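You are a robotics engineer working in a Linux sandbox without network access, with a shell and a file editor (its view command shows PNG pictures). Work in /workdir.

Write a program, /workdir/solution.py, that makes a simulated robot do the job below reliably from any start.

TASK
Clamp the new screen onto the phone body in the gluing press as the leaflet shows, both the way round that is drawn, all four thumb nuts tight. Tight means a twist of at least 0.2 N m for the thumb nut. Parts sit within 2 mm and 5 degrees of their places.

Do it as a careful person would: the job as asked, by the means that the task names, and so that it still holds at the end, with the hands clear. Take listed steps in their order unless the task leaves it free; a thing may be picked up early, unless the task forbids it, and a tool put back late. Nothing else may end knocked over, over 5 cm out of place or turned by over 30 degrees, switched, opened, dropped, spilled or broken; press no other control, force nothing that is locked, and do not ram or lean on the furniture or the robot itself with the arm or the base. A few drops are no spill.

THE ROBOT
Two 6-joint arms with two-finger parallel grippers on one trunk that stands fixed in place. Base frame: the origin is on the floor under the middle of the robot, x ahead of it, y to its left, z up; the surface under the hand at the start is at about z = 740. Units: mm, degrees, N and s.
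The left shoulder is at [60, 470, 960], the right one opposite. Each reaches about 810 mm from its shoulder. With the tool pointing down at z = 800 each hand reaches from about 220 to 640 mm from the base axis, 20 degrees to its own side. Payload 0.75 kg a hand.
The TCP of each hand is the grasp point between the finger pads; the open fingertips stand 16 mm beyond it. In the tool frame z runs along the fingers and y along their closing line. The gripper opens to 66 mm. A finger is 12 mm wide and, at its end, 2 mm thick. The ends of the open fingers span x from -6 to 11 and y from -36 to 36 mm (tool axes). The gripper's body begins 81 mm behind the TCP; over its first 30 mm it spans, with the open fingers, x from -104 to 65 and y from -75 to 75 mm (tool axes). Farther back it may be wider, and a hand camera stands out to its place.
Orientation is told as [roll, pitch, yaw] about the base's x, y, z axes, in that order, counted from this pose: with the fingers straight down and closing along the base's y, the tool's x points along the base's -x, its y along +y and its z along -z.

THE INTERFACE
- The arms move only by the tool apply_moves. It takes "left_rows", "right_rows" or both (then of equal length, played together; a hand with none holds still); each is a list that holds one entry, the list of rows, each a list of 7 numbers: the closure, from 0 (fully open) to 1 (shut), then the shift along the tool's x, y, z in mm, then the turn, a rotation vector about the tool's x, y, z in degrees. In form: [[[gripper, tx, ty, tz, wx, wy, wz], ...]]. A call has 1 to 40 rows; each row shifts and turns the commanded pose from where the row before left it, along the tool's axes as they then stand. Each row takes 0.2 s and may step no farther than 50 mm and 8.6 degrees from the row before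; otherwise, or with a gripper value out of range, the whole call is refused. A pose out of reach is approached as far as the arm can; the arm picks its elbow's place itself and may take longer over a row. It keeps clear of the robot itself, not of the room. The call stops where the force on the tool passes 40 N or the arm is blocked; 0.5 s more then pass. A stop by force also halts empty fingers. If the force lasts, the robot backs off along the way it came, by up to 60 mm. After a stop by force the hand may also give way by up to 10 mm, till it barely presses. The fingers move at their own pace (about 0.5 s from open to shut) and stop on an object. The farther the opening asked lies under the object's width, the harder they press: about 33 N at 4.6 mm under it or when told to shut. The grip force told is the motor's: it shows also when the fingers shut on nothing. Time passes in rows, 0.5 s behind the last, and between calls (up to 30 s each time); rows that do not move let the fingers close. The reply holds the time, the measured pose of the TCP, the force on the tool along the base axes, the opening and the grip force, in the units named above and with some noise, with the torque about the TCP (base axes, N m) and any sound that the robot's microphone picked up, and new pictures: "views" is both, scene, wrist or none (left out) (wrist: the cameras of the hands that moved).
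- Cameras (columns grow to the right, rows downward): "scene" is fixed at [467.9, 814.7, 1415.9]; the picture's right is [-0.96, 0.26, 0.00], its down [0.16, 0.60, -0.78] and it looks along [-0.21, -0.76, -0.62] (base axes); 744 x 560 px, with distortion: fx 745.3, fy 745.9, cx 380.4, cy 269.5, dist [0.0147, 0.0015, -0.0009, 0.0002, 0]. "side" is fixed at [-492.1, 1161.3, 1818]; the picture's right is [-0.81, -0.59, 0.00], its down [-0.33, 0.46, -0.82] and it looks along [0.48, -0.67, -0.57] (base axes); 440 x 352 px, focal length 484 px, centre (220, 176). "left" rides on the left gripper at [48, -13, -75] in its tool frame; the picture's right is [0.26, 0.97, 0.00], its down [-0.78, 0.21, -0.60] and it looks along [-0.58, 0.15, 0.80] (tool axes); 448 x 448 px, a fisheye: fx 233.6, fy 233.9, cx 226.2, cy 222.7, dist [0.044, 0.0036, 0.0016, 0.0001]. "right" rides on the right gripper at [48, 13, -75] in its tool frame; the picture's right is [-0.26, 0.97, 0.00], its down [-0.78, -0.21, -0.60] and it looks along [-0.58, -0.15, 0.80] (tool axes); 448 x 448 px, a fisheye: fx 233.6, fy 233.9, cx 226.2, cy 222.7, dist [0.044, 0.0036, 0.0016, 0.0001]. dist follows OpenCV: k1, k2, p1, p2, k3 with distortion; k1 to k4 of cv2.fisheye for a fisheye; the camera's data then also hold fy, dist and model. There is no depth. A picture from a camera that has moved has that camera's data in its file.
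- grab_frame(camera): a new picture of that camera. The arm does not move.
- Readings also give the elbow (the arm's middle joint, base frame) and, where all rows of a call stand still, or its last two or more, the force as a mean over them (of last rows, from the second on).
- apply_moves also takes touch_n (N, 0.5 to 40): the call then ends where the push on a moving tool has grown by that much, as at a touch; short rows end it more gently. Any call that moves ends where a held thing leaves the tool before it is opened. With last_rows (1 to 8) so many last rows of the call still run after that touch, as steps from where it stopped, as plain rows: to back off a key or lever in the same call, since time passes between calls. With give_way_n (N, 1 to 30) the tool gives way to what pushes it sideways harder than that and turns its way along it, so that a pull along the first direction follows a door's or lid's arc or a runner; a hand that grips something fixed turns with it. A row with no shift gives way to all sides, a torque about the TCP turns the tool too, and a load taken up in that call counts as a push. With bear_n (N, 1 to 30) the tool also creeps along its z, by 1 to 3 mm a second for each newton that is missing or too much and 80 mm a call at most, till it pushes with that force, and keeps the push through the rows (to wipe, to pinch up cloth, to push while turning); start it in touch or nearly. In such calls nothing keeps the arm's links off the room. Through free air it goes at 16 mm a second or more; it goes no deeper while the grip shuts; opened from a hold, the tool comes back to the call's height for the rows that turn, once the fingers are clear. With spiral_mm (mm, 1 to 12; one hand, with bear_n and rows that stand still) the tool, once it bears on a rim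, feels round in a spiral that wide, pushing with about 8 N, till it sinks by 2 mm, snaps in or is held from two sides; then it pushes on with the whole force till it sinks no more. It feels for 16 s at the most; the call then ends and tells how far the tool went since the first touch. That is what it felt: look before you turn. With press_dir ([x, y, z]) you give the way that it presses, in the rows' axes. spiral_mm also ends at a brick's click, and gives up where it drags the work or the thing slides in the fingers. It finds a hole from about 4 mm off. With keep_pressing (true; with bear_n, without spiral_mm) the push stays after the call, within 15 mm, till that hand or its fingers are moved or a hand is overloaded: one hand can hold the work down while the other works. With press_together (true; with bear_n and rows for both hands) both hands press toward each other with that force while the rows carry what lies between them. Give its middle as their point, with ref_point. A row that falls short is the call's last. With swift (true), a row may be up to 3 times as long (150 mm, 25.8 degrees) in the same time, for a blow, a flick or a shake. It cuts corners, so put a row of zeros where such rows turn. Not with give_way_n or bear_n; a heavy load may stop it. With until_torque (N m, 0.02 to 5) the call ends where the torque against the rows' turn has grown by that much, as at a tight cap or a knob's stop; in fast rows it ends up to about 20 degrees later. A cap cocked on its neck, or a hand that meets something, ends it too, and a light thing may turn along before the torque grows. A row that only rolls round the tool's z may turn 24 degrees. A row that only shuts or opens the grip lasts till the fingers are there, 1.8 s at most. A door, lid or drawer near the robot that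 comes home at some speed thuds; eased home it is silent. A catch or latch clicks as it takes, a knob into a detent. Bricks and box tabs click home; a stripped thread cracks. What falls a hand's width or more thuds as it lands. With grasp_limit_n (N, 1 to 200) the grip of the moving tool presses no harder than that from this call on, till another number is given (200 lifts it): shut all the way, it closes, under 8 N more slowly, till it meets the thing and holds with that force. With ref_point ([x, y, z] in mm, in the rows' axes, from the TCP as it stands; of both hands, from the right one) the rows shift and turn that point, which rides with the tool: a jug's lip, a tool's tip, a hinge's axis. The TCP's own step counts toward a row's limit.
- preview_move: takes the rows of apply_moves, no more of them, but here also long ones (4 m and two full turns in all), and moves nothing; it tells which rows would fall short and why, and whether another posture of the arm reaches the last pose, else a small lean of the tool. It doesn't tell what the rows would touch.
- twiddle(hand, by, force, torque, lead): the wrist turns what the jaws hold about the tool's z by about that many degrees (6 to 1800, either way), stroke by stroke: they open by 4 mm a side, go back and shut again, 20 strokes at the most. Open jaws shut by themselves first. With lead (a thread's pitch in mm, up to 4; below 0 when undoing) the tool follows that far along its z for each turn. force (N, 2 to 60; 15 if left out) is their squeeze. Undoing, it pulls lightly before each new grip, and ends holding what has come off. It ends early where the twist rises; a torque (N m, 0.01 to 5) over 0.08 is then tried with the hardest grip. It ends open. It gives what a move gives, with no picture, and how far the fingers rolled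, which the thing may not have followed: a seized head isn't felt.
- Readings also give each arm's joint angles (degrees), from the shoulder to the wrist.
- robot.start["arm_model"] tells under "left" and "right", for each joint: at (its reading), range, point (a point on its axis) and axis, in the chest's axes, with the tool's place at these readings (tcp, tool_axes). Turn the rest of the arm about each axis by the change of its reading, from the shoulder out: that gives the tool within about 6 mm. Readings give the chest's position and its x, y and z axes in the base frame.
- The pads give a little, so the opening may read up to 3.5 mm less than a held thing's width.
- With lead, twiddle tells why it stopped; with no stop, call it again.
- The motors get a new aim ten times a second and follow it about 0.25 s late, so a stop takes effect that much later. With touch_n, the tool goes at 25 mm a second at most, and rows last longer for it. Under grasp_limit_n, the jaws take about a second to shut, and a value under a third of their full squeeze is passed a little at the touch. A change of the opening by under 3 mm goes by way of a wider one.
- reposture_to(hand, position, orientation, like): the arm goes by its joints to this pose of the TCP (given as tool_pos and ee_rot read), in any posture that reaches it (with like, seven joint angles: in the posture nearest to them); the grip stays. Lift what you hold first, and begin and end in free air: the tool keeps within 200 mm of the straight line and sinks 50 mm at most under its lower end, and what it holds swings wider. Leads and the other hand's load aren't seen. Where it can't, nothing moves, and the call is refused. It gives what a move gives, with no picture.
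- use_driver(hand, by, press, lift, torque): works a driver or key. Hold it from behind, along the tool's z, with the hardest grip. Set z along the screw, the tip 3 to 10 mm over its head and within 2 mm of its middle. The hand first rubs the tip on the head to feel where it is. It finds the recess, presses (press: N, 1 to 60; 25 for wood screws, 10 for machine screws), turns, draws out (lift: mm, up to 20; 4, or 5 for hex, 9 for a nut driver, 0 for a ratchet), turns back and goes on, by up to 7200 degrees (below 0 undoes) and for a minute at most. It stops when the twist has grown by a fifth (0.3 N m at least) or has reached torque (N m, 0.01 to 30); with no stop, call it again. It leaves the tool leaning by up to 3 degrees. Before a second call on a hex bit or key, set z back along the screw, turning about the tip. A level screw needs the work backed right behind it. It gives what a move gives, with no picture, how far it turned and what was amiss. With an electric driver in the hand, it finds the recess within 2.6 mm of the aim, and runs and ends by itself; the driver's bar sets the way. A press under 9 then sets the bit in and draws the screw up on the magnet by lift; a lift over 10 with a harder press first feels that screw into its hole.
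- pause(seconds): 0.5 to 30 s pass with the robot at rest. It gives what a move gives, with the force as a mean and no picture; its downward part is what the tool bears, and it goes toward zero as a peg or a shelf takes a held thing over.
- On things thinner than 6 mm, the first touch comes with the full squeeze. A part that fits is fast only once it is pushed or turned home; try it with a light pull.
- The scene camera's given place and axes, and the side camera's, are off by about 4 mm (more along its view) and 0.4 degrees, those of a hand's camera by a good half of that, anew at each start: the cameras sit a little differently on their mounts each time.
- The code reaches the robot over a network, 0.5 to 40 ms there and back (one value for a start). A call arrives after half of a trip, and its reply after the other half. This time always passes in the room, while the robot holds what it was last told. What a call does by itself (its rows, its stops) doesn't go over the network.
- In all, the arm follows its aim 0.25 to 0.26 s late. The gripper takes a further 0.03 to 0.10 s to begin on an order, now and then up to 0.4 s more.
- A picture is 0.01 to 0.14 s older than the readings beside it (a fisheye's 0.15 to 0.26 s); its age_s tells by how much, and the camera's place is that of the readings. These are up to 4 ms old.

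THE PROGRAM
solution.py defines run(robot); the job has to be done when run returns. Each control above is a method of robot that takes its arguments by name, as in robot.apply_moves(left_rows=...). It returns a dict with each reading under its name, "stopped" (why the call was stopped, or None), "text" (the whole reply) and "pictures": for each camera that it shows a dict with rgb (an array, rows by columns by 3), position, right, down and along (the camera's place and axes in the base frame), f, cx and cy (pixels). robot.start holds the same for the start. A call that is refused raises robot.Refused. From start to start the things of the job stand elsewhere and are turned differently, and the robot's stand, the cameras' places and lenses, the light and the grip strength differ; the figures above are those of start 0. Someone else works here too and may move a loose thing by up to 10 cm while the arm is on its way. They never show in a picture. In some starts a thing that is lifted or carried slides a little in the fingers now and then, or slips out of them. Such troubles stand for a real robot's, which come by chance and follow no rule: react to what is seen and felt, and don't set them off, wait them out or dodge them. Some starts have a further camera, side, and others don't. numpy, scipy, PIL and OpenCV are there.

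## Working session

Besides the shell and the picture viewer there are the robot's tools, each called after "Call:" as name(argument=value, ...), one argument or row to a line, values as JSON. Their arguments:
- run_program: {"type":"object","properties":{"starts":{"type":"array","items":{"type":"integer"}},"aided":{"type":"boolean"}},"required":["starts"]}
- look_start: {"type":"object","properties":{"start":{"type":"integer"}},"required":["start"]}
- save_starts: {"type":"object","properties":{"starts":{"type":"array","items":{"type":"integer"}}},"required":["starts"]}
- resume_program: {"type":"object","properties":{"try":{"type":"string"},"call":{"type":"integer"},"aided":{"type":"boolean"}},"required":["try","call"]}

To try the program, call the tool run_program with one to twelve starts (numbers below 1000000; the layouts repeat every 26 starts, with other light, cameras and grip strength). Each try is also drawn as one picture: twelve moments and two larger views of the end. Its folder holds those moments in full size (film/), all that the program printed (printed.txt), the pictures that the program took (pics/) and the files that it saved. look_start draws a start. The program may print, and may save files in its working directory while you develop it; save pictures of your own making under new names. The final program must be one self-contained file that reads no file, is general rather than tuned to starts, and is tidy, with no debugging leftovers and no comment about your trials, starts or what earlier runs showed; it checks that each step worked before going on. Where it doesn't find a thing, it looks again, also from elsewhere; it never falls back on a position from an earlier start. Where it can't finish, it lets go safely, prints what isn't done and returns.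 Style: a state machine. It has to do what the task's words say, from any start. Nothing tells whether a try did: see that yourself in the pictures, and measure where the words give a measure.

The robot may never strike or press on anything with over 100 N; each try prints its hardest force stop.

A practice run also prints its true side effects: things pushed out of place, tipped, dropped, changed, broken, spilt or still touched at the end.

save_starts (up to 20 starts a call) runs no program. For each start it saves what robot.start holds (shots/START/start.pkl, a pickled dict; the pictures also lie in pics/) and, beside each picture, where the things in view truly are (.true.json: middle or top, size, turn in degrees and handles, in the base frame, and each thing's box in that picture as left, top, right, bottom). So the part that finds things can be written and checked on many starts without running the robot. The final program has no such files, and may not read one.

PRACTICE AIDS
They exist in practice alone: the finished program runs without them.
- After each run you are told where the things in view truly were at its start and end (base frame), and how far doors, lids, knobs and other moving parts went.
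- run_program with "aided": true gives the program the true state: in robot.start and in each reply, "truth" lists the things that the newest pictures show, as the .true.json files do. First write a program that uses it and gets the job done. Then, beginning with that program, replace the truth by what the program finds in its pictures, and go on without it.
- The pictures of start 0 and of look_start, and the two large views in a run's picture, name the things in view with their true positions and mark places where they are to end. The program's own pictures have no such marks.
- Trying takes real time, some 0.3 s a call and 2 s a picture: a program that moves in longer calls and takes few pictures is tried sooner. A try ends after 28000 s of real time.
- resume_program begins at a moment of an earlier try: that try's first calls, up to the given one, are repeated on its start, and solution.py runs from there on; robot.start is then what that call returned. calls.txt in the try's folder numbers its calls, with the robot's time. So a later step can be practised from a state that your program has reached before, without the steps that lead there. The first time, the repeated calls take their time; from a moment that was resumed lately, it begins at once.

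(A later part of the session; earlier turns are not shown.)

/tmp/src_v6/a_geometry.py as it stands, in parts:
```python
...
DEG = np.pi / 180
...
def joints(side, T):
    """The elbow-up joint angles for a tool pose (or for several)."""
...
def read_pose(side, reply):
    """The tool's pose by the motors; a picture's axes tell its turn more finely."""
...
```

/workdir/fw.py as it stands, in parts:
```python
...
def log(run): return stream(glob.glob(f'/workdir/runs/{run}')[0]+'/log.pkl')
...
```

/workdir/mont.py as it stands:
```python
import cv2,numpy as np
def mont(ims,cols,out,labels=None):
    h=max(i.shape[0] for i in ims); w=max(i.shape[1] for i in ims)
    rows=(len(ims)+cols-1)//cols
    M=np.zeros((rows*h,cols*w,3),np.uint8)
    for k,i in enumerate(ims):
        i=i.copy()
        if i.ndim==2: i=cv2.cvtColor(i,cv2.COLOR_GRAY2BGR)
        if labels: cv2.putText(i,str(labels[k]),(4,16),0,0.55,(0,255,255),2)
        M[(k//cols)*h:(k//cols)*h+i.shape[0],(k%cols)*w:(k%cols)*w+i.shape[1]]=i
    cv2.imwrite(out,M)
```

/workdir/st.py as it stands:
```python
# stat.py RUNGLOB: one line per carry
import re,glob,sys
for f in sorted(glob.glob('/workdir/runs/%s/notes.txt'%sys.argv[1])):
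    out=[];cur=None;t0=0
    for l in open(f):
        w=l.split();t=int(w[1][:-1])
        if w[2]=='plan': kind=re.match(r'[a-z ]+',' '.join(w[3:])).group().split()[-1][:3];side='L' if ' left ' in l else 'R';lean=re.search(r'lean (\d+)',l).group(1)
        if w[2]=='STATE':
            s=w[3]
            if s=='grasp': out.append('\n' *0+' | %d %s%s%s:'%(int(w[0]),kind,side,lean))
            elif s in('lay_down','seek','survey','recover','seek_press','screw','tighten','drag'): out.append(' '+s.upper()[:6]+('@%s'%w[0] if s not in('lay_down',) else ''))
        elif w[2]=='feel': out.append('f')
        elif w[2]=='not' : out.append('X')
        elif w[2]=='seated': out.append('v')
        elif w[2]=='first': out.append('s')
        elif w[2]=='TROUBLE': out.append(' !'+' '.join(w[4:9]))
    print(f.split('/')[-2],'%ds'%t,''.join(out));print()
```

```bash
cd /workdir && python st.py '020*' | cut -c1-900
```

```text
020_start0 1594s  SURVEY@2 | 13 bloL7:fv | 36 bloL7:v | 59 bloR14:v | 83 bloR0: LAY_DO | 101 bloL21:fv | 134 padL0:v | 156 bodL0:v | 179 scrL0:v | 200 padL0: !left arm was stopped: stopped RECOVE@209 SEEK@213 | 215 padL0:v | 236 plaL0:v | 268 wasR0: LAY_DO | 291 wasL0:v | 316 wasR7:fv | 343 wasR14:Xv | 373 wasL27: !fingers missed the washer RECOVE@378 SEEK@382 | 385 wasL14:v | 411 nutR0: LAY_DO | 431 nutL0:sv SCREW@453 | 496 nutR0:sv SCREW@516 | 564 nutR0: LAY_DO | 582 nutL0:Xsv SCREW@612 | 651 nutR27:XsXsv SCREW@681 TIGHTE@800 TIGHTE@829 TIGHTE@844 TIGHTE@858 TIGHTE@875 TIGHTE@901 TIGHTE@916 TIGHTE@931

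020_start1 1628s  SURVEY@2 | 12 bloR0:fv | 40 bloR14:v | 63 bloR0: LAY_DO | 82 bloL0:v | 107 bloR14: LAY_DO | 128 bloL7:v | 154 padL14: !silicone pad is not where RECOVE@155 | 158 padL21:ffXv | 194 bodL21:v | 214 scrL21:v | 236 padL14: !silicone pad is not where RECOVE@237 | 240 padL21:XXv SEEK@275 | 279 padR21:XXv | 317 plaR21:v | 336 wasR0: LAY_DO | 352 wasL7:v | 377 wasR0: LAY_DO | 395 wasL7:v | 422 wasR0: LAY_DO | 444 wasR0:v | 470 wasR7:v | 496 nutR0: LAY_DO | 515 nutL7:sv SCREW@534 | 599 nutR0: !right arm was stopped: stopped RECOVE@609 SEEK@613 | 615 nutR0:sv SCREW@638 | 676 nutR7:sv SCREW@693 | 747 nutR7: LAY_DO | 764 nutL7:sv SCREW@784 TIGHTE@822 TIGHTE@845 TIGHTE@875 TIGHTE@889 TIGHTE@907 TIGHTE@933 TIGHTE@947 TIGHTE@960

020_start10 1514s  SURVEY@2 | 12 bloR7:fffv | 38 bloR7: LAY_DO | 55 bloL0:ffv | 82 bloR7: LAY_DO | 103 bloR21:v | 129 bloR21: LAY_DO | 147 bloL14:v | 169 padL21:fv | 199 bodL14:fv | 233 scrL21:v | 256 padL14:XXXXv | 317 padL21:Xv | 344 plaL21:Xv | 375 wasR14:v | 403 wasR0:v | 437 wasR0: LAY_DO | 455 wasL7:v | 482 wasR0: LAY_DO | 499 wasL7:v | 528 nutR0:sv SCREW@549 | 587 nutR14:sv SCREW@609 | 700 nutR0: LAY_DO | 729 nutL7:sX !left arm was stopped: stopped RECOVE@745 SEEK@749 | 754 nutR39:sv SCREW@778 SURVEY@832 SURVEY@840 | 851 nutL7: !left arm was stopped: stopped RECOVE@857 SEEK@861 SURVEY@864 SURVEY@872

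020_start11 1743s  SURVEY@2 | 12 bloR0: LAY_DO | 39 bloL0:fv | 66 bloR7:v | 91 bloL14:v | 120 bloR27:v | 144 padL0:Xv | 167 bodL0:v | 188 scrL0:v | 215 padL0:XXv | 250 plaL0:v | 274 wasR0:ffXXXXfXXXX LAY_DO | 366 wasL0:v | 399 wasR0:fv | 435 wasR14: LAY_DO | 453 wasL0:v | 488 wasR14: LAY_DO | 506 wasR14:v | 541 nutR0: LAY_DO | 567 nutL0:sv SCREW@589 | 639 nutR14:sv SCREW@658 | 802 nutR0:sv SCREW@824 | 867 nutR7: LAY_DO | 884 nutL0:sv SCREW@922 TIGHTE@962 TIGHTE@982 TIGHTE@999 TIGHTE@1040 TIGHTE@1062 TIGHTE@1083 TIGHTE@1096 TIGHTE@1118

020_start12 1607s  SURVEY@2 | 12 bloR7:v | 33 bloR0:v | 65 bloR14:v | 88 bloR0: LAY_DO | 107 bloL14:v | 132 padL27:ffXv | 170 bodL0: LAY_DO | 204 bodL27:v | 228 scrL21:Xv | 265 padL21:v | 292 plaR14:ffv | 316 wasR0:v | 343 wasR0:v | 366 wasR21: LAY_DO | 385 wasL7:v | 409 wasR21:Xv | 438 nutR0:sv SCREW@461 | 507 nutR7:sv SCREW@544 | 606 nutR27:sXsXsXsv SCREW@654 | 704 nutR21: LAY_DO | 725 nutL7:sXsXsXsXsv SCREW@792 TIGHTE@856 TIGHTE@870 TIGHTE@893 TIGHTE@911 TIGHTE@934 TIGHTE@945 TIGHTE@962 TIGHTE@978

020_start14 1994s  SURVEY@2 | 12 bloR21:v | 35 bloR21: LAY_DO | 57 bloL14:v | 75 bloL33:v | 100 bloR33: LAY_DO | 118 bloR33:fv | 150 padL39:fv | 177 bodL0: LAY_DO | 195 bodL39:v | 217 scrL39:v | 237 padL39:XXXXv | 288 plaL45:v | 314 wasR7:Xv | 338 wasR21:XffffXffffv | 398 wasR0: LAY_DO | 416 wasL21:ffffXXv | 465 wasR0: LAY_DO | 483 wasL14:v | 506 nutR14:sv SCREW@525 | 651 nutR27:sv SCREW@675 | 880 nutR0: LAY_DO | 903 nutL21:sXsv SCREW@934 | 1100 nutR0: LAY_DO | 1119 nutL14:sv SCREW@1138 TIGHTE@1181 TIGHTE@1215 TIGHTE@1240 TIGHTE@1264 TIGHTE@1296 TIGHTE@1319 TIGHTE@1342 TIGHTE@1358

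020_start15 870s  SURVEY@2 | 12 bloR0:fv | 42 bloR7:v | 65 bloR21:ffv | 94 bloR0: LAY_DO | 111 bloL14:v | 131 padL27: !silicone pad is not where RECOVE@132 | 135 padL27:v | 157 bodL0: LAY_DO | 175 bodL27:v | 198 scrL21:v | 217 padL21:XXXv SEEK@266 | 269 padR14: !silicone pad is not where RECOVE@270 | 273 padR14: !fingers missed the silicone pad RECOVE@295 | 298 padR7: !fingers missed the silicone pad RECOVE@312 | 316 padL27:v | 342 plaL27:Xv | 378 wasR0: LAY_DO | 396 wasL7:v | 433 wasR0:v | 480 wasR7:v | 504 wasR27:XXXv !right arm was stopped: out RECOVE@551 !right arm was stopped: out RECOVE@553 !right arm was stopped: out RECOVE@555 !right arm was stopped: out RECOVE@557 !right arm was stopped: out RECOVE@559 !right arm was stopped: out RECOVE@561 !right arm was stopped: out RECOVE@563 !right arm was stopped: out RECOVE@565 !right arm was stopped: out RECOVE@567 !right arm was stopped:

020_start19 1629s  SURVEY@2 | 12 bloR7:v SEEK@37 | 39 bloL0: !corner block is not where RECOVE@40 SEEK@43 | 47 bloL14:v | 71 bloR27:fXfffv | 109 bloR7: LAY_DO | 130 bloL0:fv | 159 padL0:v | 180 bodL0:v | 202 scrL0:v | 224 padL7:Xv | 251 plaL0:v | 274 wasR0:ffv | 299 wasR14:v | 320 wasL27: LAY_DO | 346 wasL0:v | 377 wasR0: LAY_DO | 397 wasL0:fv | 428 nutR0: LAY_DO | 445 nutL0:sv SCREW@465 | 504 nutR7: !right arm was stopped: stopped RECOVE@519sv SCREW@535 | 582 nutL27:sv SCREW@602 | 648 nutR27:sv SCREW@672 TIGHTE@780 TIGHTE@795 TIGHTE@821 TIGHTE@853 TIGHTE@870 TIGHTE@893 TIGHTE@923 TIGHTE@961

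020_start22 1696s  SURVEY@2 | 12 bloR7:v | 32 bloR0: LAY_DO | 50 bloL0:v | 71 bloR0: LAY_DO | 92 bloL14:v | 116 bloR33: LAY_DO | 140 bloL0:Xv | 175 padL0:v | 196 bodL0:v | 216 scrL0:XXv | 252 padL7:v | 274 plaL0:v | 299 wasL21: LAY_DO | 314 wasL0:v | 340 wasR0: LAY_DO | 359 wasL0:v | 387 wasR0:v | 415 wasR14: LAY_DO | 430 wasR14:v | 459 nutR0: LAY_DO | 481 nutL0:sv SCREW@501 | 541 nutR0:Xsv SCREW@567 | 617 nutL7:sv SCREW@642 | 690 nutR14:sv SCREW@709 SCREW@790 !fingers missed the thumb nut RECOVE@838 SCREW@840 TIGHTE@920 TIGHTE@951 TIGHTE@971 TIGHTE@998 TIGHTE@1014 TIGHTE@1034 TIGHTE@1046 TIGHTE@1062

020_start4 822s  SURVEY@2 | 12 bloR14:v | 33 bloR0: LAY_DO | 53 bloL7:v | 77 bloR14: LAY_DO | 96 bloL0:v | 123 bloR21:v | 149 padL14:fv | 174 bodL14:v | 193 scrL14:XXXXv | 250 padL14:v | 269 plaL14:v | 301 wasR7:v | 324 wasR21: LAY_DO | 342 wasL0:Xv | 374 wasR21: !fingers missed the washer RECOVE@382 SEEK@385 | 387 wasR21:v SEEK@415 SEEK@417 SEEK@419 SEEK@421 SEEK@423 SEEK@425 SEEK@427 SEEK@429 SEEK@431 SEEK@433 SEEK@435 | 437 wasR7: !fingers missed the washer RECOVE@447

020_start7 1605s  SURVEY@2 | 13 bloL21:fv | 43 bloR0: LAY_DO | 65 bloL0:fv | 92 bloR21: LAY_DO | 109 bloL0:v | 133 bloR33: LAY_DO | 153 bloL0:v | 179 padL0:v | 202 bodL0:v | 227 scrL0:v | 245 padL7:v | 266 plaL0:v | 290 wasL21: LAY_DO | 318 wasL0:v | 348 wasR21: LAY_DO | 366 wasL0:v | 393 wasR21:fv | 421 wasL27: LAY_DO | 437 wasL21:Xv | 467 nutL21:sXsv SCREW@501 | 730 nutR21:sv SCREW@746 | 888 nutR0: LAY_DO | 908 nutL0:sv SCREW@930 | 975 nutR57: LAY_DO !right arm was stopped: out RECOVE@988 LAY_DO !right arm was stopped: out RECOVE@993 LAY_DO !right arm was stopped: out RECOVE@998 LAY_DO !right arm was stopped: out RECOVE@1003 LAY_DO !right arm was stopped: out RECOVE@1008 LAY_DO !right arm was stopped: out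 RECOVE@1013 LAY_DO !right arm was stopped: out RECOVE@1018 LAY_DO !right arm was stopped: out RECOVE@1022 LAY_DO !right arm was stopped: out RECOVE@1026 LAY_DO !right arm was stopped:

020_start9 1706s  SURVEY@2 | 13 bloL0:v | 36 bloL7:v | 57 bloL14:v | 80 bloL33:fv | 111 padL0:fv | 138 bodL0:v | 176 scrL0: !left arm was stopped: stopped RECOVE@186 SEEK@190 | 192 padL7:XXXXv | 249 plaL0:v | 274 wasL7: LAY_DO | 293 wasL0:v SEEK@320 | 322 wasL0:fXffffXv | 373 wasL7:fv | 401 wasL27:v | 426 nutL27:sv SCREW@448 | 656 nutR14: LAY_DO !right arm was stopped: stopped RECOVE@665 SEEK@669 | 672 nutL21:Xsv SCREW@700 | 741 nutR14: LAY_DO | 761 nutL0:sv SCREW@786 | 833 nutR21: LAY_DO | 852 nutL0:sv SCREW@874 TIGHTE@913 TIGHTE@936 TIGHTE@975 TIGHTE@1007 TIGHTE@1025 TIGHTE@1044 TIGHTE@1068 TIGHTE@1101
```

```bash
cd /workdir && cat seg.py; awk '$1>=545 && $1<=556' runs/020_start15/notes.txt | cut -c1-200; echo; awk '$1>=965 && $1<=999' runs/020_start7/notes.txt | grep -v 'tighten [0-9]' | cut -c1-200
```

```text
# seg.py run a b: compact notes
import sys,glob,re
for arg in sys.argv[1:]:
    run,a,b=arg.split(':')
    if '_' not in run: run=sorted(glob.glob('runs/*_start'+run))[-1][5:]
    print('==',arg)
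    for l in open(f'runs/{run}/notes.txt'):
        n=int(l.split()[0])
        if int(a)<=n<=int(b):
            l=re.sub(r'^(\d+) \d+s +',r'\1 ',l.rstrip());l=re.sub(r'(\d\.\d)\d',r'\1',l) if not re.search('hold|follow|check|tighten|turned',l) else l
            print(re.sub(r' +',' ',l).replace('[ ','[').replace(' ]',']')[:150])
545 829s    lower: left 3.5 pushed 3.0 [ 0.11 -0.36]
546 830s    lower: left 3.2 pushed 6.1 [-0.16 -0.36]
547 830s    hold washer 0.62 26 [ 0.07 -0.06  0.    0.04  0.22 -0.04]
547 830s    follow press 0.56 78 [-0.22 -0.13 -0.59 -0.14  0.02  0.11]
547 830s    washer at [-0.22  0.44  5.6 ] 1.01 True
547 830s    seated [-0.44 -0.24 -5.6   0.99  0.21  0.65]
550 835s STATE check
550 835s    follow press 0.60 94 [ 0.13  1.52  0.21  0.14 -0.1  -0.11]
550 835s    check washer 0.90 36 [ 0.05 -0.14  0.45  0.64  0.81  0.  ]
550 835s STATE choose
550 835s plan thumb nut [ 644.83 -324.67  741.  ] right cost 1.6 lean 7 width 26 place [92.  34.3]
550 835s STATE approach
551 841s    stopped ['right hand out of reach, approached as far as the arm can: row 19 (row 19: joint 6 at its end (1 is at the shoulder); short by 5.0 mm and 8.0 degrees)']
551 841s TROUBLE the right arm was stopped: out of reach
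551 841s STATE recover
553 845s    stopped ['right hand out of reach, approached as far as the arm can: row 14 (row 14: joint 6 at its end (1 is at the shoulder); short by 4.0 mm and 3.0 degrees)']
553 845s TROUBLE the right arm was stopped: out of reach
553 845s STATE recover
555 848s    stopped ['right hand out of reach, approached as far as the arm can: row 6 (row 6: joint 6 at its end (1 is at the shoulder); short by 7.0 mm and 3.0 degrees)']
555 848s TROUBLE the right arm was stopped: out of reach
555 848s STATE recover

967 1510s    follow press 0.57 106 [ 0.08  0.11 -0.16  0.28  0.02  0.02]
967 1510s    check thumb nut 0.74 55 [-0.7  -0.12  0.54 -0.06 -0.27  0.  ]
967 1510s    back 0.54 [-0.28 -1.13  0.65 -0.1  -0.02  0.25]
968 1513s    grip 24.40 [ 2.75  0.19 10.64]
969 1517s    stopped stopped in row 13 (left hand): the torque grew by the amount asked; the commanded pose is now the measured one
969 1517s    snug -0.15 89.04
972 1520s    follow press 0.77 279 [-1.3   0.5  -0.52  0.37  0.09  0.06]
972 1520s    check thumb nut 0.88 65 [ 0.16 -0.21 -0.83  0.05 -0.01  0.  ]
973 1520s STATE choose
973 1520s plan thumb nut [568.05 -54.5  741.  ] right cost 17.9 lean 69 width 26 spot [352.91 167.58]
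973 1520s STATE approach
975 1529s    found off by [ 0.02  3.95 -0.47] lean 34
975 1529s plan thumb nut [568.07 -50.55 740.53] right cost 17.4 lean 57 width 26 spot [352.91 167.58]
975 1529s STATE grasp
976 1531s    follow thumb nut 0.69 50 [-0.06  0.29 -0.98 -1.17  5.14 -0.  ]
977 1532s    aim 0 [ 2.1   3.48  0.    0.52 -0.65 -0.06] height 8.0
978 1533s    aim 1 [-1.02  0.02  0.    0.09  0.    0.  ] height 9.3
978 1533s    lower: left 9.3 pushed 0.0 [-3.3  -2.13]
979 1534s    lower: left 3.8 pushed 0.0 [-3.44 -2.14]
980 1535s    lower: left 3.6 pushed 3.0 [-3.41 -2.27]
981 1536s    lower: left 3.5 pushed 6.4 [-3.67 -2.5 ]
982 1537s    aim 0 [ 0.48  0.98  0.    0.57 -0.31 -0.16] height 3.7
982 1537s    lower: left 3.7 pushed 0.0 [-0.46  0.1 ]
983 1538s    lower: left 3.5 pushed 3.0 [0.05 0.19]
984 1538s    lower: left 3.3 pushed 6.2 [-0.08 -0.01]
985 1539s    gripped 25.60 [ 2.    0.07 -2.63  0.43  0.01  0.01]
986 1541s    hold thumb nut 0.70 32 [ 0.58  0.25  1.28  0.32 -0.78 -0.03]
986 1541s    overhang -1.79
986 1541s STATE lay_down
988 1546s    stopped ['right hand out of reach, approached as far as the arm can: row 3 (row 3: joint 2 at its end (1 is at the shoulder); short by 7.0 mm and 0.0 degrees)']
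988 1546s TROUBLE the right arm was stopped: out of reach
988 1546s STATE recover
991 1548s STATE lay_down
993 1550s    stopped ['right hand out of reach, approached as far as the arm can: row 2 (row 2: joint 2 at its end (1 is at the shoulder); short by 5.0 mm and 0.0 degrees)']
993 1550s TROUBLE the right arm was stopped: out of reach
993 1550s STATE recover
996 1553s STATE lay_down
998 1555s    stopped ['right hand out of reach, approached as far as the arm can: row 1 (row 1: joint 2 at its end (1 is at the shoulder); short by 4.0 mm and 0.0 degrees)']
998 1555s TROUBLE the right arm was stopped: out of reach
998 1555s STATE recover
```

```bash
cd /workdir && sed -n 95,205p src/a_geometry.py; cat src/d_world.py
```

```text
    R = T[:3, :3]
    A = np.zeros((6, 6))
    A[:3, :3] = A[3:, 3:] = R
    A[:3, 3:] = np.cross(T[:3, 3], R.T).T
    return A


def yaw_of(T):
    return np.arctan2(T[1, 0], T[0, 0])


def lean_of(T):
    """The angle between a pose's z axis and the vertical line."""
    return np.arccos(np.minimum(1.0, np.abs(T[..., 2, 2])))


def wrap(a, period=2 * np.pi):
    return (a + period / 2) % period - period / 2


def spread(*sigmas):
    """A covariance from three deviations in mm and three in degrees."""
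    return np.diag(np.array(sigmas, float) * [1, 1, 1, DEG, DEG, DEG]) ** 2


def apart(a, b):
    """The horizontal distance between two poses."""
    return np.hypot(*(a[:2, 3] - b[:2, 3]))


# ---------------------------------------------------------------- the robot's build

HANDS = ("left", "right")
SHOULDER = {"left": np.array([60.0, 470.0, 960.0]), "right": np.array([60.0, -470.0, 960.0])}
UPPER_ARM, FOREARM, HAND = np.array([59.55, 0.0, 300.0]), 300.0, 199.75
DOWN = np.diag([-1.0, 1.0, -1.0])
WIDE = 66.0
REACH = 598.0
TIP = np.array([2.5, 0.0, 16.4])


def forward(side, q):
    """The tool's pose at these joint angles, and its Jacobian in the tool's frame."""
    R1 = rz(q[0])
    R2 = R1 @ ry(q[1])
    R3 = R2 @ ry(q[2])
    R4 = R3 @ rz(q[3])
    R5 = R4 @ ry(q[4])
    R6 = R5 @ rz(q[5])
    shoulder = SHOULDER[side]
    elbow = shoulder + R2 @ UPPER_ARM
    wrist = elbow + R3[:, 2] * FOREARM
    tcp = wrist + R6[:, 2] * HAND
    axes = np.array([UP, R1[:, 1], R1[:, 1], R3[:, 2], R4[:, 1], R5[:, 2]])
    levers = tcp - np.array([shoulder, shoulder, elbow, wrist, wrist, wrist])
    return pose(R6, tcp), np.vstack([(np.cross(axes, levers) @ R6).T, (axes @ R6).T])


def stretch(side, T):
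    """How far the wrist is from the shoulder at this tool pose (or these poses)."""
    return np.linalg.norm(T[..., :3, 3] - T[..., :3, 2] * HAND - SHOULDER[side], axis=-1)


def joints(side, T):
    """The elbow-up joint angles for a tool pose (or for several)."""
    x, y, z = np.moveaxis(T[..., :3, 3] - T[..., :3, 2] * HAND - SHOULDER[side], -1, 0)
    upper, crank = np.linalg.norm(UPPER_ARM), np.arctan2(UPPER_ARM[0], UPPER_ARM[2])
    bend = np.arccos(np.clip((x * x + y * y + z * z - upper ** 2 - FOREARM ** 2) / (2 * upper * FOREARM), -1, 1))
    swing = np.arctan2(y, x)
    shoulder = (np.arctan2(np.hypot(x, y), z) - crank
                - np.arctan2(FOREARM * np.sin(bend), upper + FOREARM * np.cos(bend)))
    pitch = shoulder + bend + crank
    along = np.stack([np.cos(swing) * np.sin(pitch), np.sin(swing) * np.sin(pitch), np.cos(pitch)], -1)
    across = np.stack([-np.sin(swing), np.cos(swing), 0 * swing], -1)
    M = np.stack([np.cross(across, along), across, along], -2) @ T[..., :3, :3]
    return np.stack([swing, shoulder, bend + crank, np.arctan2(M[..., 1, 2], M[..., 0, 2]),
                     np.arccos(np.clip(M[..., 2, 2], -1, 1)), np.arctan2(M[..., 2, 1], -M[..., 2, 0])], -1)


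def within_reach(side, T, reach=REACH):
    """The pose, drawn level toward the shoulder as far as the arm needs."""
    w = T[:3, 3] - T[:3, 2] * HAND - SHOULDER[side]
    over = np.hypot(*w[:2]) - np.sqrt(reach ** 2 - w[2] ** 2)
    return shifted(T, -max(over, 0.0) * unit(w * (1, 1, 0)))


def swung(T, d):
    """The tool pose swung about the wrist, so that the fingers move by d."""
    R = turn(np.cross(T[:3, 2], d) / HAND)
    return pose(R @ T[:3, :3], T[:3, 3] + (R - np.eye(3)) @ T[:3, 2] * HAND)


def hand_at(x, y, z, lean=0.0):
    """A tool pose with the fingers down, tipped forward by lean degrees."""
    return pose(ry(-lean * DEG) @ DOWN, (x, y, z))


def nominal_mount(side):
    """The hand camera's pose in the tool's frame, as built."""
    s = 1 if side == "right" else -1
    return pose(rz((90 + s * 14.83) * DEG) @ rx(-36.6 * DEG), (47.65, s * 12.65, -75.0))


def read_pose(side, reply):
    """The tool's pose by the motors; a picture's axes tell its turn more finely."""
    R = Rotation.from_euler("xyz", reply[side + "_ee_rot"], degrees=True).as_matrix() @ DOWN
    picture = reply["pictures"].get(side)
    if picture is not None:
        axes = np.array([picture["right"], picture["down"], picture["along"]]).T
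        R = Rotation.from_matrix(axes @ nominal_mount(side)[:3, :3].T).as_matrix()
    return pose(R, reply[side + "_tool_pos"])


# ---------------------------------------------------------------- where things are

class World:
    """A Kalman filter over each arm's errors, the press's pose, and the pose of the one thing in question.

    An arm's error is an offset in each joint, and a small wander of the tool that fades as the arm moves.
    """
    OFFSETS = np.array([0.7, 0.7, 0.7, 2.2, 2.2, 2.2]) * DEG
    WANDER = spread(0.8, 0.8, 0.8, 0.35, 0.35, 0.35)
    SLOT = {"left": slice(0, 12), "right": slice(12, 24), "press": slice(24, 30), "thing": slice(30, 36)}

    def __init__(self):
        self.mount = {side: nominal_mount(side) for side in HANDS}
        self.error = {side: np.zeros(12) for side in HANDS}
        self.last = {side: None for side in HANDS}
        self.pose = {"press": np.eye(4), "thing": np.eye(4)}
        self.cov = np.zeros((36, 36))
        for side in HANDS:
            k = self.SLOT[side].start
            self.cov[k:k + 6, k:k + 6] = np.diag(self.OFFSETS ** 2)
            self.cov[k + 6:k + 12, k + 6:k + 12] = self.WANDER

    def true(self, side, read):
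        """Where the tool is when the motors read this pose."""
        return forward(side, joints(side, read) + self.error[side][:6])[0] @ motion(self.error[side][6:])

    def reading(self, side, T):
        """The joint angles that the motors read when the tool is at T."""
        return joints(side, T @ inv(motion(self.error[side][6:]))) - self.error[side][:6]

    def camera(self, view):
        return self.true(view.side, view.read) @ self.mount[view.side]

    def calibrate(self, view):
        """Find how the camera sits on its mount from the fingers' outline."""
        fit = view.fit(finger_outline(view.opening), inv(nominal_mount(view.side)), spread(2, 2, 2.5, 0.15, 0.15, 0.15),
                       reaches=(12, 8, 5, 3, 2, 2))
        if fit.share > 0.6:
            self.mount[view.side] = inv(fit.X)
        return fit.share > 0.6

    def travel(self, side, read):
        """Let the tool's wander fade over the way that the arm has gone."""
        if self.last[side] is not None:
            step = motion_of(inv(self.last[side]) @ read)
            keep = np.exp(-np.linalg.norm(step[:3]) / 500 - np.linalg.norm(step[3:]) / 1.5 - 0.01)
            k = slice(self.SLOT[side].start + 6, self.SLOT[side].stop)
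            self.error[side][6:] *= keep
            self.cov[k] *= keep
            self.cov[:, k] *= keep
            self.cov[k, k] += (1 - keep ** 2) * self.WANDER
        self.last[side] = read

    def suppose(self, slot, T, cov):
        k = self.SLOT[slot]
        self.pose[slot] = T
        self.cov[k] = self.cov[:, k] = 0
        self.cov[k, k] = cov

    def respin(self, slot, angle):
        """Turn the frame of a round thing about its own axis."""
        k, A = self.SLOT[slot], adjoint(pose(rz(-angle)))
        self.pose[slot] = self.pose[slot] @ pose(rz(angle))
        self.cov[k] = A @ self.cov[k]
        self.cov[:, k] = self.cov[:, k] @ A.T

    def doubt(self, slot, cov):
        self.cov[self.SLOT[slot], self.SLOT[slot]] += cov

    def expect(self, view, slot):
        """A thing's pose in the camera's frame, its covariance, and its derivative by the state."""
        side = view.side
        tool = self.true(side, view.read)
        back = -adjoint(inv(self.pose[slot]) @ tool)
        H = np.zeros((6, 36))
        H[:, self.SLOT[side]] = np.hstack([back @ forward(side, joints(side, view.read))[1], back])
        H[:, self.SLOT[slot]] = np.eye(6)
        X = inv(tool @ self.mount[side]) @ self.pose[slot]
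        return X, H @ self.cov @ H.T + spread(0.1, 0.1, 0.15, 0.04, 0.04, 0.04), H

    def absorb(self, view, slot, fit):
        X0, S, H = self.expect(view, slot)
        Si = np.linalg.inv(S)
        gain = self.cov @ H.T @ Si
        change = gain @ motion_of(inv(X0) @ fit.X)
        self.cov = self.cov - gain @ (S - np.linalg.inv(fit.info + Si)) @ gain.T
        self.cov = (self.cov + self.cov.T) / 2
        for side in HANDS:
            self.error[side] = self.error[side] + change[self.SLOT[side]]
        for name in self.pose:
            self.pose[name] = self.pose[name] @ motion(change[self.SLOT[name]])
```

```bash
cd /workdir && cat > t97.py <<'EOF'
exec(open('fw.py').read())
import sys
run,a,b,side=sys.argv[1],int(sys.argv[2]),int(sys.argv[3]),sys.argv[4]
L=log(run)
print([ (k,[j['range'] for j in v['joints']] if 'joints' in v else v) for k,v in L[0]['arm_model'].items()][:1])
for n in range(a,b+1):
    o=L[n];T=read_pose(side,o)
    print(n,o['call'][0],len(o['call'][1].get(side+'_rows',[[]])[0]),np.round(o[side+'_tool_pos']),np.round(o[side+'_joint angles']),(joints(side,T)/DEG).round(),str(o['stopped'])[:40],[l[50:170] for l in o['text'].split('\n') if 'out of reach' in l])
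EOF
python t97.py 020_start15 549 562 right | cut -c1-330; python t97.py 020_start7 984 999 right | cut -c1-330
```

```text
[('left', {'at': [62.88, 32.64, 0.0, 41.84, 0.0, 106.49, 62.5], 'range': [[-175.0, 175.0], [-104.0, 70.0], [0.0, 0.0], [2.0, 178.0], [-175.0, 175.0], [-105.0, 126.0], [-175.0, 175.0]], 'point': [[60.0, 470.0, -48.1], [60.0, 470.0, 0.0], [60.0, 470.0, 0.0], [156.6, 281.3, 220.5], [244.5, 109.8, 274.0], [288.4, 24.0, 300.7], [287.
549 apply_moves 1 [437.  66. 794.] [  58.   51.    0.   84. -150.   19.  156.] [  58.   51.   84. -150.   19.  156.] None []
550 apply_moves 4 [438.  67. 830.] [  58.   46.    0.   85. -145.   16.  150.] [  58.   46.   85. -145.   16.  150.] None []
551 apply_moves 40 [496. -25. 855.] [  46.   37.    0.   91. -106.   -0.  164.] [  46.   37.   91. -102.    0.  161.] None ['arm can: row 19 (row 19: joint 6 at its end (1 is at the shoulder); short by 5.0 mm and 8.0 degrees)']
552 apply_moves 1 [496. -25. 855.] [  46.   37.    0.   91. -106.   -0.  164.] [ 46.  37.  91.  98.   0. -40.] None []
553 apply_moves 15 [496. -20. 907.] [  45.   32.    0.   91. -114.   -2.  168.] [ 45.  32.  91.  64.   2. -11.] None ['arm can: row 14 (row 14: joint 6 at its end (1 is at the shoulder); short by 4.0 mm and 3.0 degrees)']
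554 apply_moves 1 [496. -20. 907.] [  45.   32.    0.   91. -114.   -2.  168.] [ 45.  32.  91.  66.   2. -12.] None []
555 apply_moves 8 [495. -20. 945.] [  45.   28.    0.   91. -129.   -4.  174.] [45. 28. 91. 50.  4. -5.] None ['arm can: row 6 (row 6: joint 6 at its end (1 is at the shoulder); short by 7.0 mm and 3.0 degrees)']
556 apply_moves 1 [495. -20. 945.] [  45.   28.    0.   91. -129.   -4.  174.] [45. 28. 91. 51.  4. -6.] None []
557 apply_moves 5 [495. -18. 975.] [  45.   26.    0.   90. -133.   -5.  174.] [45. 26. 90. 47.  5. -5.] None ['arm can: row 3 (row 3: joint 6 at its end (1 is at the shoulder); short by 12.0 mm and 1.0 degrees)']
558 apply_moves 1 [495. -18. 975.] [  45.   26.    0.   90. -133.   -5.  174.] [45. 26. 90. 48.  5. -6.] None []
559 apply_moves 4 [ 495.  -19. 1008.] [  44.   23.    0.   89. -138.   -8.  176.] [44. 23. 89. 42.  8. -3.] None ['arm can: row 3 (row 3: joint 6 at its end (1 is at the shoulder); short by 14.0 mm and 2.0 degrees)']
560 apply_moves 1 [ 495.  -19. 1008.] [  44.   23.    0.   89. -138.   -8.  176.] [44. 23. 89. 43.  8. -4.] None []
561 apply_moves 4 [ 494.  -18. 1041.] [  44.   21.    0.   87. -138.  -10.  175.] [44. 21. 87. 42. 10. -5.] None ['arm can: row 3 (row 3: joint 6 at its end (1 is at the shoulder); short by 15.0 mm and 1.0 degrees)']
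562 apply_moves 1 [ 494.  -18. 1041.] [  44.   21.    0.   87. -138.  -10.  175.] [44. 21. 87. 42. 10. -5.] None []
[('left', {'at': [49.81, 4.22, 0.0, 80.63, 0.15, 96.03, 49.65], 'range': [[-175.0, 175.0], [-104.0, 70.0], [0.0, 0.0], [2.0, 178.0], [-175.0, 175.0], [-105.0, 126.0], [-175.0, 175.0]], 'point': [[60.0, 470.0, -48.0], [60.0, 470.0, 0.0], [60.0, 470.0, 0.0], [112.6, 407.8, 294.8], [241.1, 255.6, 312.8], [305.4, 179.6, 321.8], [304
984 apply_moves 2 [571. -43. 764.] [40. 67.  0. 38.  0. 53. 27.] [40. 67. 38.  0. 53. 27.] None []
985 apply_moves 1 [570. -42. 764.] [40. 67.  0. 38.  0. 53. 27.] [40. 67. 38.  0. 53. 27.] None []
986 apply_moves 4 [567. -46. 781.] [40. 65.  0. 38.  0. 56. 27.] [40. 65. 38.  0. 56. 27.] None []
987 apply_moves 14 [334. 142. 788.] [ 69.  71.   0.  25. -10.  64.  58.] [ 69.  71.  25. -10.  64.  59.] None []
988 apply_moves 5 [335. 140. 772.] [ 68.  71.   0.  28. -11.  62.  59.] [ 69.  71.  28. -11.  61.  59.] None ['arm can: row 3 (row 3: joint 2 at its end (1 is at the shoulder); short by 7.0 mm and 0.0 degrees)']
989 apply_moves 1 [335. 139. 771.] [ 68.  71.   0.  28. -11.  61.  59.] [ 69.  71.  28. -11.  61.  59.] None []
990 apply_moves 3 [335. 139. 799.] [ 68.  69.   0.  26. -10.  65.  58.] [ 68.  69.  26. -10.  65.  58.] None []
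991 reposture_to 0 [336. 140. 802.] [ 68.  69.   0.  27. -10.  65.  58.] [ 68.  68.  27. -10.  65.  58.] None []
992 apply_moves 1 [337. 140. 783.] [ 68.  70.   0.  26. -11.  63.  59.] [ 68.  71.  26. -11.  63.  59.] None []
993 apply_moves 5 [338. 140. 782.] [ 68.  71.   0.  26. -11.  63.  59.] [ 68.  71.  27. -11.  63.  59.] None ['arm can: row 2 (row 2: joint 2 at its end (1 is at the shoulder); short by 5.0 mm and 0.0 degrees)']
994 apply_moves 1 [338. 140. 779.] [ 68.  71.   0.  27. -11.  62.  59.] [ 68.  71.  27. -11.  62.  59.] None []
995 apply_moves 3 [338. 138. 802.] [ 68.  69.   0.  25. -10.  66.  59.] [ 68.  69.  26. -11.  66.  59.] None []
996 reposture_to 0 [339. 140. 812.] [ 68.  69.   0.  24. -10.  67.  58.] [ 68.  69.  24. -11.  67.  59.] None []
997 apply_moves 2 [337. 140. 783.] [ 68.  70.   0.  28. -11.  62.  59.] [ 68.  70.  27. -11.  62.  59.] None []
998 apply_moves 5 [337. 140. 782.] [ 68.  70.   0.  28. -11.  62.  59.] [ 68.  70.  27. -11.  62.  59.] None ['arm can: row 1 (row 1: joint 2 at its end (1 is at the shoulder); short by 4.0 mm and 0.0 degrees)']
999 apply_moves 1 [337. 139. 782.] [ 68.  70.   0.  28. -11.  62.  59.] [ 68.  70.  28. -11.  62.  59.] None []
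```

```bash
cd /workdir && python seg.py 15:502:547 | grep -v "lower\|aim\|follow press" | head -40; python seg.py 4:372:450 | grep -v "lower\|aim\|follow press" | head -90
```

```text
== 15:502:547
503 STATE check
503 check washer 0.72 34 [-0.09 -0.63 0.12 0.46 0.18 0.]
503 STATE choose
503 plan washer [522.9 -260.2 752.8] right cost 5.6 lean 27 width 20 place [-92. -34.3]
503 STATE approach
504 found off by [-0.0 -0.1 1.8] lean 0
504 plan washer [522.9 -260.3 754.7] right cost 5.6 lean 27 width 20 place [-92. -34.3]
504 STATE grasp
505 follow washer 0.98 47 [0.28 0.02 -1.41 -0.16 -0.4 0.04]
511 gripped 17.9 [1.6 0.3 0.5 0.2 -0.4 -0.0]
512 hold washer 0.83 40 [0.7 -0.43 0.87 -3.24 0.11 -1.56]
512 overhang 4.0
512 STATE insert
513 hold washer 0.87 41 [-0.24 0.03 0.07 -0.73 -0.26 -0.33]
514 hold washer 0.91 43 [-0.17 0.02 0.11 -0.71 0.05 -0.34]
528 hold washer 0.55 24 [0.99 -0.56 3.18 8.91 30.98 3.29]
528 washer at [-0.5 1.6 6.9] 32.5 False
528 not in [-1.6 -0.5 4.7 23.3 -22.7 -3.0]
530 hold washer 0.72 33 [2.5 -0.61 -2.63 7.17 19. 4.49]
534 not in [-4.6 -6.0 -22.7 8.7 -8.7 1.0]
536 hold washer 0.85 35 [-1.13 0.42 -3.05 -4.96 -14.26 -1.38]
537 not in [0.7 -0.0 5.1 -5.5 6.6 -0.6]
539 hold washer 0.64 27 [-0.06 0.01 -0.81 0.22 1.03 -0.15]
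547 hold washer 0.62 26 [0.07 -0.06 0. 0.04 0.22 -0.04]
547 washer at [-0.2 0.4 5.6] 1.0 True
547 seated [-0.4 -0.2 -5.6 0.9 0.2 0.6]
== 4:372:450
372 STATE check
372 check washer 0.79 37 [0.55 -0.94 0.72 0.39 -0.07 0.]
372 STATE choose
372 plan washer [335.3 -212.4 752.3] right cost 3.5 lean 21 width 20 place [92. 34.3]
372 STATE approach
374 found off by [-2.2 -1.2 1.5] lean 0
374 plan washer [333.1 -213.7 753.8] right cost 3.5 lean 21 width 20 place [92. 34.3]
374 STATE grasp
375 follow washer 1.00 48 [-0.11 0.15 -0.85 0.23 -0.09 0.01]
382 gripped 12.9 [1.7 -0.1 1.4 0.3 -0.1 -0.2]
382 TROUBLE the fingers missed the washer
382 STATE recover
384 STATE choose
384 plan washer [332.7 -213.6 753.1] right cost 3.5 lean 21 width 20 place [92. 34.3]
384 STATE approach
385 STATE seek
386 STATE choose
386 plan washer [468.8 -213.1 753.1] right cost 3.4 lean 21 width 20 place [92. 34.3]
386 STATE approach
387 found off by [-4.6 -0.6 1.8] lean 0
387 plan washer [464.1 -213.8 755.0] right cost 3.4 lean 21 width 20 place [92. 34.3]
387 STATE grasp
388 follow washer 0.92 44 [0.32 -0.08 -1.24 0.02 -0.29 0.02]
396 gripped 19.2 [1.8 -1.1 1.4 0.1 -0.3 -0.3]
397 hold washer 0.78 40 [0.83 -0.3 1.14 -3.55 -0.12 -1.33]
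397 overhang 5.0
397 STATE insert
398 hold washer 0.80 41 [-0.26 -0.07 0.03 -1.08 -0.23 -0.42]
399 hold washer 0.86 44 [-0.06 -0.03 0.04 0.15 0.15 0.07]
411 hold washer 0.63 32 [-0.27 -0.12 0.25 0.3 0.63 0.16]
411 washer at [0.2 0.1 5.8] 0.6 True
411 seated [-0.2 0.1 -5.8 0.2 -0.5 -0.2]
414 STATE check
414 check washer 0.63 26 [-0.15 -0.15 0.05 0.06 0.04 0.]
414 STATE choose
414 plan washer [336.9 -218.3 751.1] right cost 4.7 lean 27 width 20 place [-92. -34.3]
414 STATE approach
415 STATE seek
416 STATE choose
416 plan washer [336.4 -218.3 750.9] right cost 4.0 lean 27 width 20 place [-92. -34.3]
416 STATE approach
417 STATE seek
418 STATE choose
418 plan washer [336.4 -218.3 750.9] right cost 6.0 lean 27 width 20 place [-92. -34.3]
418 STATE approach
419 STATE seek
420 STATE choose
420 plan washer [336.8 -218.6 750.6] right cost 6.5 lean 27 width 20 place [-92. -34.3]
420 STATE approach
421 STATE seek
422 STATE choose
422 plan washer [336.5 -218.2 750.8] right cost 6.7 lean 27 width 20 place [-92. -34.3]
422 STATE approach
423 STATE seek
424 STATE choose
424 plan washer [336.9 -218.6 750.6] right cost 6.7 lean 27 width 20 place [-92. -34.3]
424 STATE approach
425 STATE seek
426 STATE choose
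426 plan washer [336.5 -218.5 750.6] right cost 7.0 lean 27 width 20 place [-92. -34.3]
426 STATE approach
427 STATE seek
428 STATE choose
428 plan washer [336.7 -218.3 750.8] right cost 7.0 lean 27 width 20 place [-92. -34.3]
428 STATE approach
429 STATE seek
430 STATE choose
430 plan washer [337.0 -218.3 750.1] right cost 6.9 lean 27 width 20 place [-92. -34.3]
430 STATE approach
431 STATE seek
432 STATE choose
432 plan washer [336.7 -218.5 750.7] right cost 7.7 lean 0 width 20 spot [335.5 -44.1]
432 STATE approach
433 STATE seek
434 STATE choose
434 plan washer [336.4 -218.5 752.0] right cost 7.8 lean 7 width 20 spot [335.5 -44.1]
434 STATE approach
435 STATE seek
436 STATE choose
436 plan washer [336.5 -218.2 751.1] right cost 7.8 lean 7 width 20 spot [335.5 -44.1]
436 STATE approach
437 found off by [0.4 -0.0 1.0] lean 22
437 plan washer [337.0 -218.3 752.2] right cost 7.3 lean 7 width 20 spot [335.5 -44.1]
437 STATE grasp
438 follow washer 0.75 36 [-0.09 -0.15 0.14 3.76 1.76 0.02]
447 gripped 4.8 [-1.2 -1.2 -1.4 -0.4 0.3 0.3]
447 TROUBLE the fingers missed the washer
447 STATE recover
449 STATE choose
```

```bash
cd /workdir && python seg.py 10:726:873 | grep -v "lower\|aim\|follow press\|turned\|back\|grip 2\|check thumb" | head -90; cat t81.py
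```

```text
== 10:726:873
727 plan thumb nut [328.6 -63.6 739.8] left cost 2.0 lean 7 width 26 place [-92. 34.3]
727 STATE approach
729 found off by [1.8 -0.9 0.7] lean 0
729 plan thumb nut [330.4 -64.5 740.5] left cost 2.0 lean 7 width 26 place [-92. 34.3]
729 STATE grasp
730 follow thumb nut 0.92 68 [-0.26 0.33 -0.37 -0.09 -0.08 -0.]
735 gripped 26.0 [-0.1 -1.4 1.8 0.0 -0.2 -0.1]
736 hold thumb nut 0.96 49 [0.02 0.08 0.36 0.46 0.3 0.]
736 overhang -0.6
736 STATE insert
737 hold thumb nut 0.96 48 [-0.04 0.17 0.17 0.29 0.18 0.01]
738 hold thumb nut 0.90 47 [0.28 -0.64 -0.01 0.56 0.35 0.]
743 first stroke 23 [0.6 0.4 1.4] 0.0
744 pulled up 17.2 0.0
744 not in [-1.4 -0.0 -15.7 0.5 -0.7 164.8]
745 stopped stopped in row 1 (left hand): the held thing left the tool; the commanded pose is now the measured one
745 TROUBLE the left arm was stopped: stopped in row 1 (left hand): the held thing left the tool; the commanded pose is now the measured one
745 STATE recover
749 STATE seek
752 STATE choose
752 plan thumb nut [724.9 -241.9 741.] right cost 15.8 lean 39 width 26 place [-92. -34.3]
752 STATE approach
754 found off by [-3.1 1.0 -0.7] lean 0
754 plan thumb nut [721.7 -240.9 740.2] right cost 15.4 lean 39 width 26 place [-92. -34.3]
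754 STATE grasp
755 follow thumb nut 0.91 73 [-0.05 0.01 -1.26 0.07 -0.22 0.04]
763 gripped 24.2 [-1.4 0.9 -0.5 -0.0 0.1 -0.]
764 hold thumb nut 0.84 46 [-1.02 -0.8 0.65 -0.52 0.79 0.02]
764 overhang -2.1
764 STATE insert
765 hold thumb nut 0.84 46 [-0.55 -0.27 0.34 -0.23 0.31 0.01]
766 hold thumb nut 0.82 45 [-0.32 -0.14 0.15 -0.17 0.25 0.]
774 first stroke 9 [-1.5 -1.1 -0.2] -0.0
775 pulled up 0.5 24.2
775 seated [-1.1 -0.7 -8.2 -0.7 -0.6 60.2]
778 STATE check
778 STATE choose
778 STATE screw
778 stroke of 44 left lean 0 [-92. -34.3]
828 stopped stopped in row 12 (left hand): the torque grew by the amount asked; the commanded pose is now the measured one
828 snug -0.1 43.0
832 STATE choose
832 STATE survey
840 loose []
840 STATE choose
840 STATE survey
849 loose [('b nut', [539.0, 109.0, 790.0], 1.7)]
849 STATE choose
849 plan thumb nut [538.8 108.9 790.3] left cost 5.4 lean 7 width 26 place [-92. 34.3]
849 STATE approach
851 found off by [-3.0 -1.1 2.9] lean 0
851 plan thumb nut [535.7 107.8 793.2] left cost 4.7 lean 7 width 26 place [-92. 34.3]
851 STATE grasp
852 follow thumb nut 0.91 67 [-0.8 -0.41 -0.37 0.1 -0.34 0.01]
855 gripped 25.9 [1. -1.0 1.1 -0.3 -0.2 0.2]
856 hold thumb nut 0.78 38 [-1.17 0.4 -3.69 0.78 1.3 -0.02]
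856 overhang -5.3
856 STATE insert
857 stopped stopped in row 5 (left hand): the held thing left the tool; the commanded pose is now the measured one
857 TROUBLE the left arm was stopped: stopped in row 5 (left hand): the held thing left the tool; the commanded pose is now the measured one
857 STATE recover
861 STATE seek
864 STATE choose
864 STATE survey
872 loose []
872 STATE choose
872 STATE survey
872 STATE finish
exec(open('fw.py').read())
import sys
# t81 run namepart a b: truth of things over calls when it changes
run=sorted(glob.glob('runs/*_start'+sys.argv[1]))[-1][5:] if '_' not in sys.argv[1] else sys.argv[1]
L=log(run);last=None
for n,o in enumerate(L):
    if 'truth' in o and o['truth'] and int(sys.argv[3])<=n<=int(sys.argv[4]):
        tr=[(np.round(t['centre']).astype(int).tolist(),round(t['yaw'])) for t in o['truth'] if sys.argv[2] in t['name']]
        if len(sys.argv)>5: tr=[t for t in tr if np.hypot(t[0][0]-float(sys.argv[5]),t[0][1]-float(sys.argv[6]))<25]
        if tr and tr!=last: print(n,tr);last=tr
```

```bash
cd /workdir && cat show2.py; python seg.py 4:374:383; python t81.py 4 washer 370 450 331 -215; python show2.py 4:375z 4:385z 4:415z 4:437z 4:438z 4:450
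```

```text
# show2.py run:n[z] ...: pictures of several runs, smaller
exec(open('fw.py').read())
ims=[];C={}
for a in sys.argv[1:]:
    run,n=a.split(':');z='z' in n;nom='n' in n;n=int(n.strip('zn'))
    if '_' not in run: run=sorted(glob.glob('runs/*_start'+run))[-1][5:]
    if run not in C: C[run]=log(run),stream(f'runs/{run}/keep.pkl')
    L,K=C[run];o=unpack(L[n])
    for side,p in o['pictures'].items():
        if side not in HANDS: continue
        marks=[(*d['marks'],'%s %.2f %s'%(d['what'],d['share'],'%.2f'%d['extra'] if d['what']=='find' else '')) for t,k,d in K if k==n and t=='trace' and d['side']==side and not nom]
        im=overlay(p['rgb'],marks,2.5)[225:225+500,310:310+500].copy() if z else overlay(p['rgb'],marks,500/448)[:500,:500].copy()
        cv2.putText(im,a,(5,490),0,.7,(0,255,255),2);ims.append(im)
c=3 if len(ims)>4 or len(ims)==3 else 2 if len(ims)>1 else 1
while len(ims)%c: ims.append(ims[0]*0)
cv2.imwrite('v/s.png',np.vstack([np.hstack(ims[i:i+c]) for i in range(0,len(ims),c)]))
== 4:374:383
374 found off by [-2.2 -1.2 1.5] lean 0
374 plan washer [333.1 -213.7 753.8] right cost 3.5 lean 21 width 20 place [92. 34.3]
374 STATE grasp
375 follow washer 1.00 48 [-0.11 0.15 -0.85 0.23 -0.09 0.01]
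376 aim 0 [3.3 2.6 0. 0.9 -1.2 -0.] height 8.4
377 aim 1 [1.5 0.5 0. 0.5 -0.4 -0.0] height 7.9
378 aim 2 [1.1 -0.5 0. 0.4 -0.2 -0.1] height 8.1
378 lower: left 8.1 pushed 0.0 [-2.4 -2.9]
379 lower: left 4.8 pushed 0.0 [-1.1 -1.9]
380 lower: left 1.6 pushed 0.0 [0.5 -1.0]
381 lower: left -0.8 pushed 0.0 [1.7 -0.1]
382 gripped 12.9 [1.7 -0.1 1.4 0.3 -0.1 -0.2]
382 TROUBLE the fingers missed the washer
382 STATE recover
370 [([331, -212, 755], -90)]
382 [([332, -216, 763], -77)]
383 [([333, -216, 759], -93)]
384 [([336, -216, 753], -106)]
443 [([336, -216, 753], -107)]
447 [([327, -234, 747], -77)]
448 [([326, -234, 747], -77)]
```

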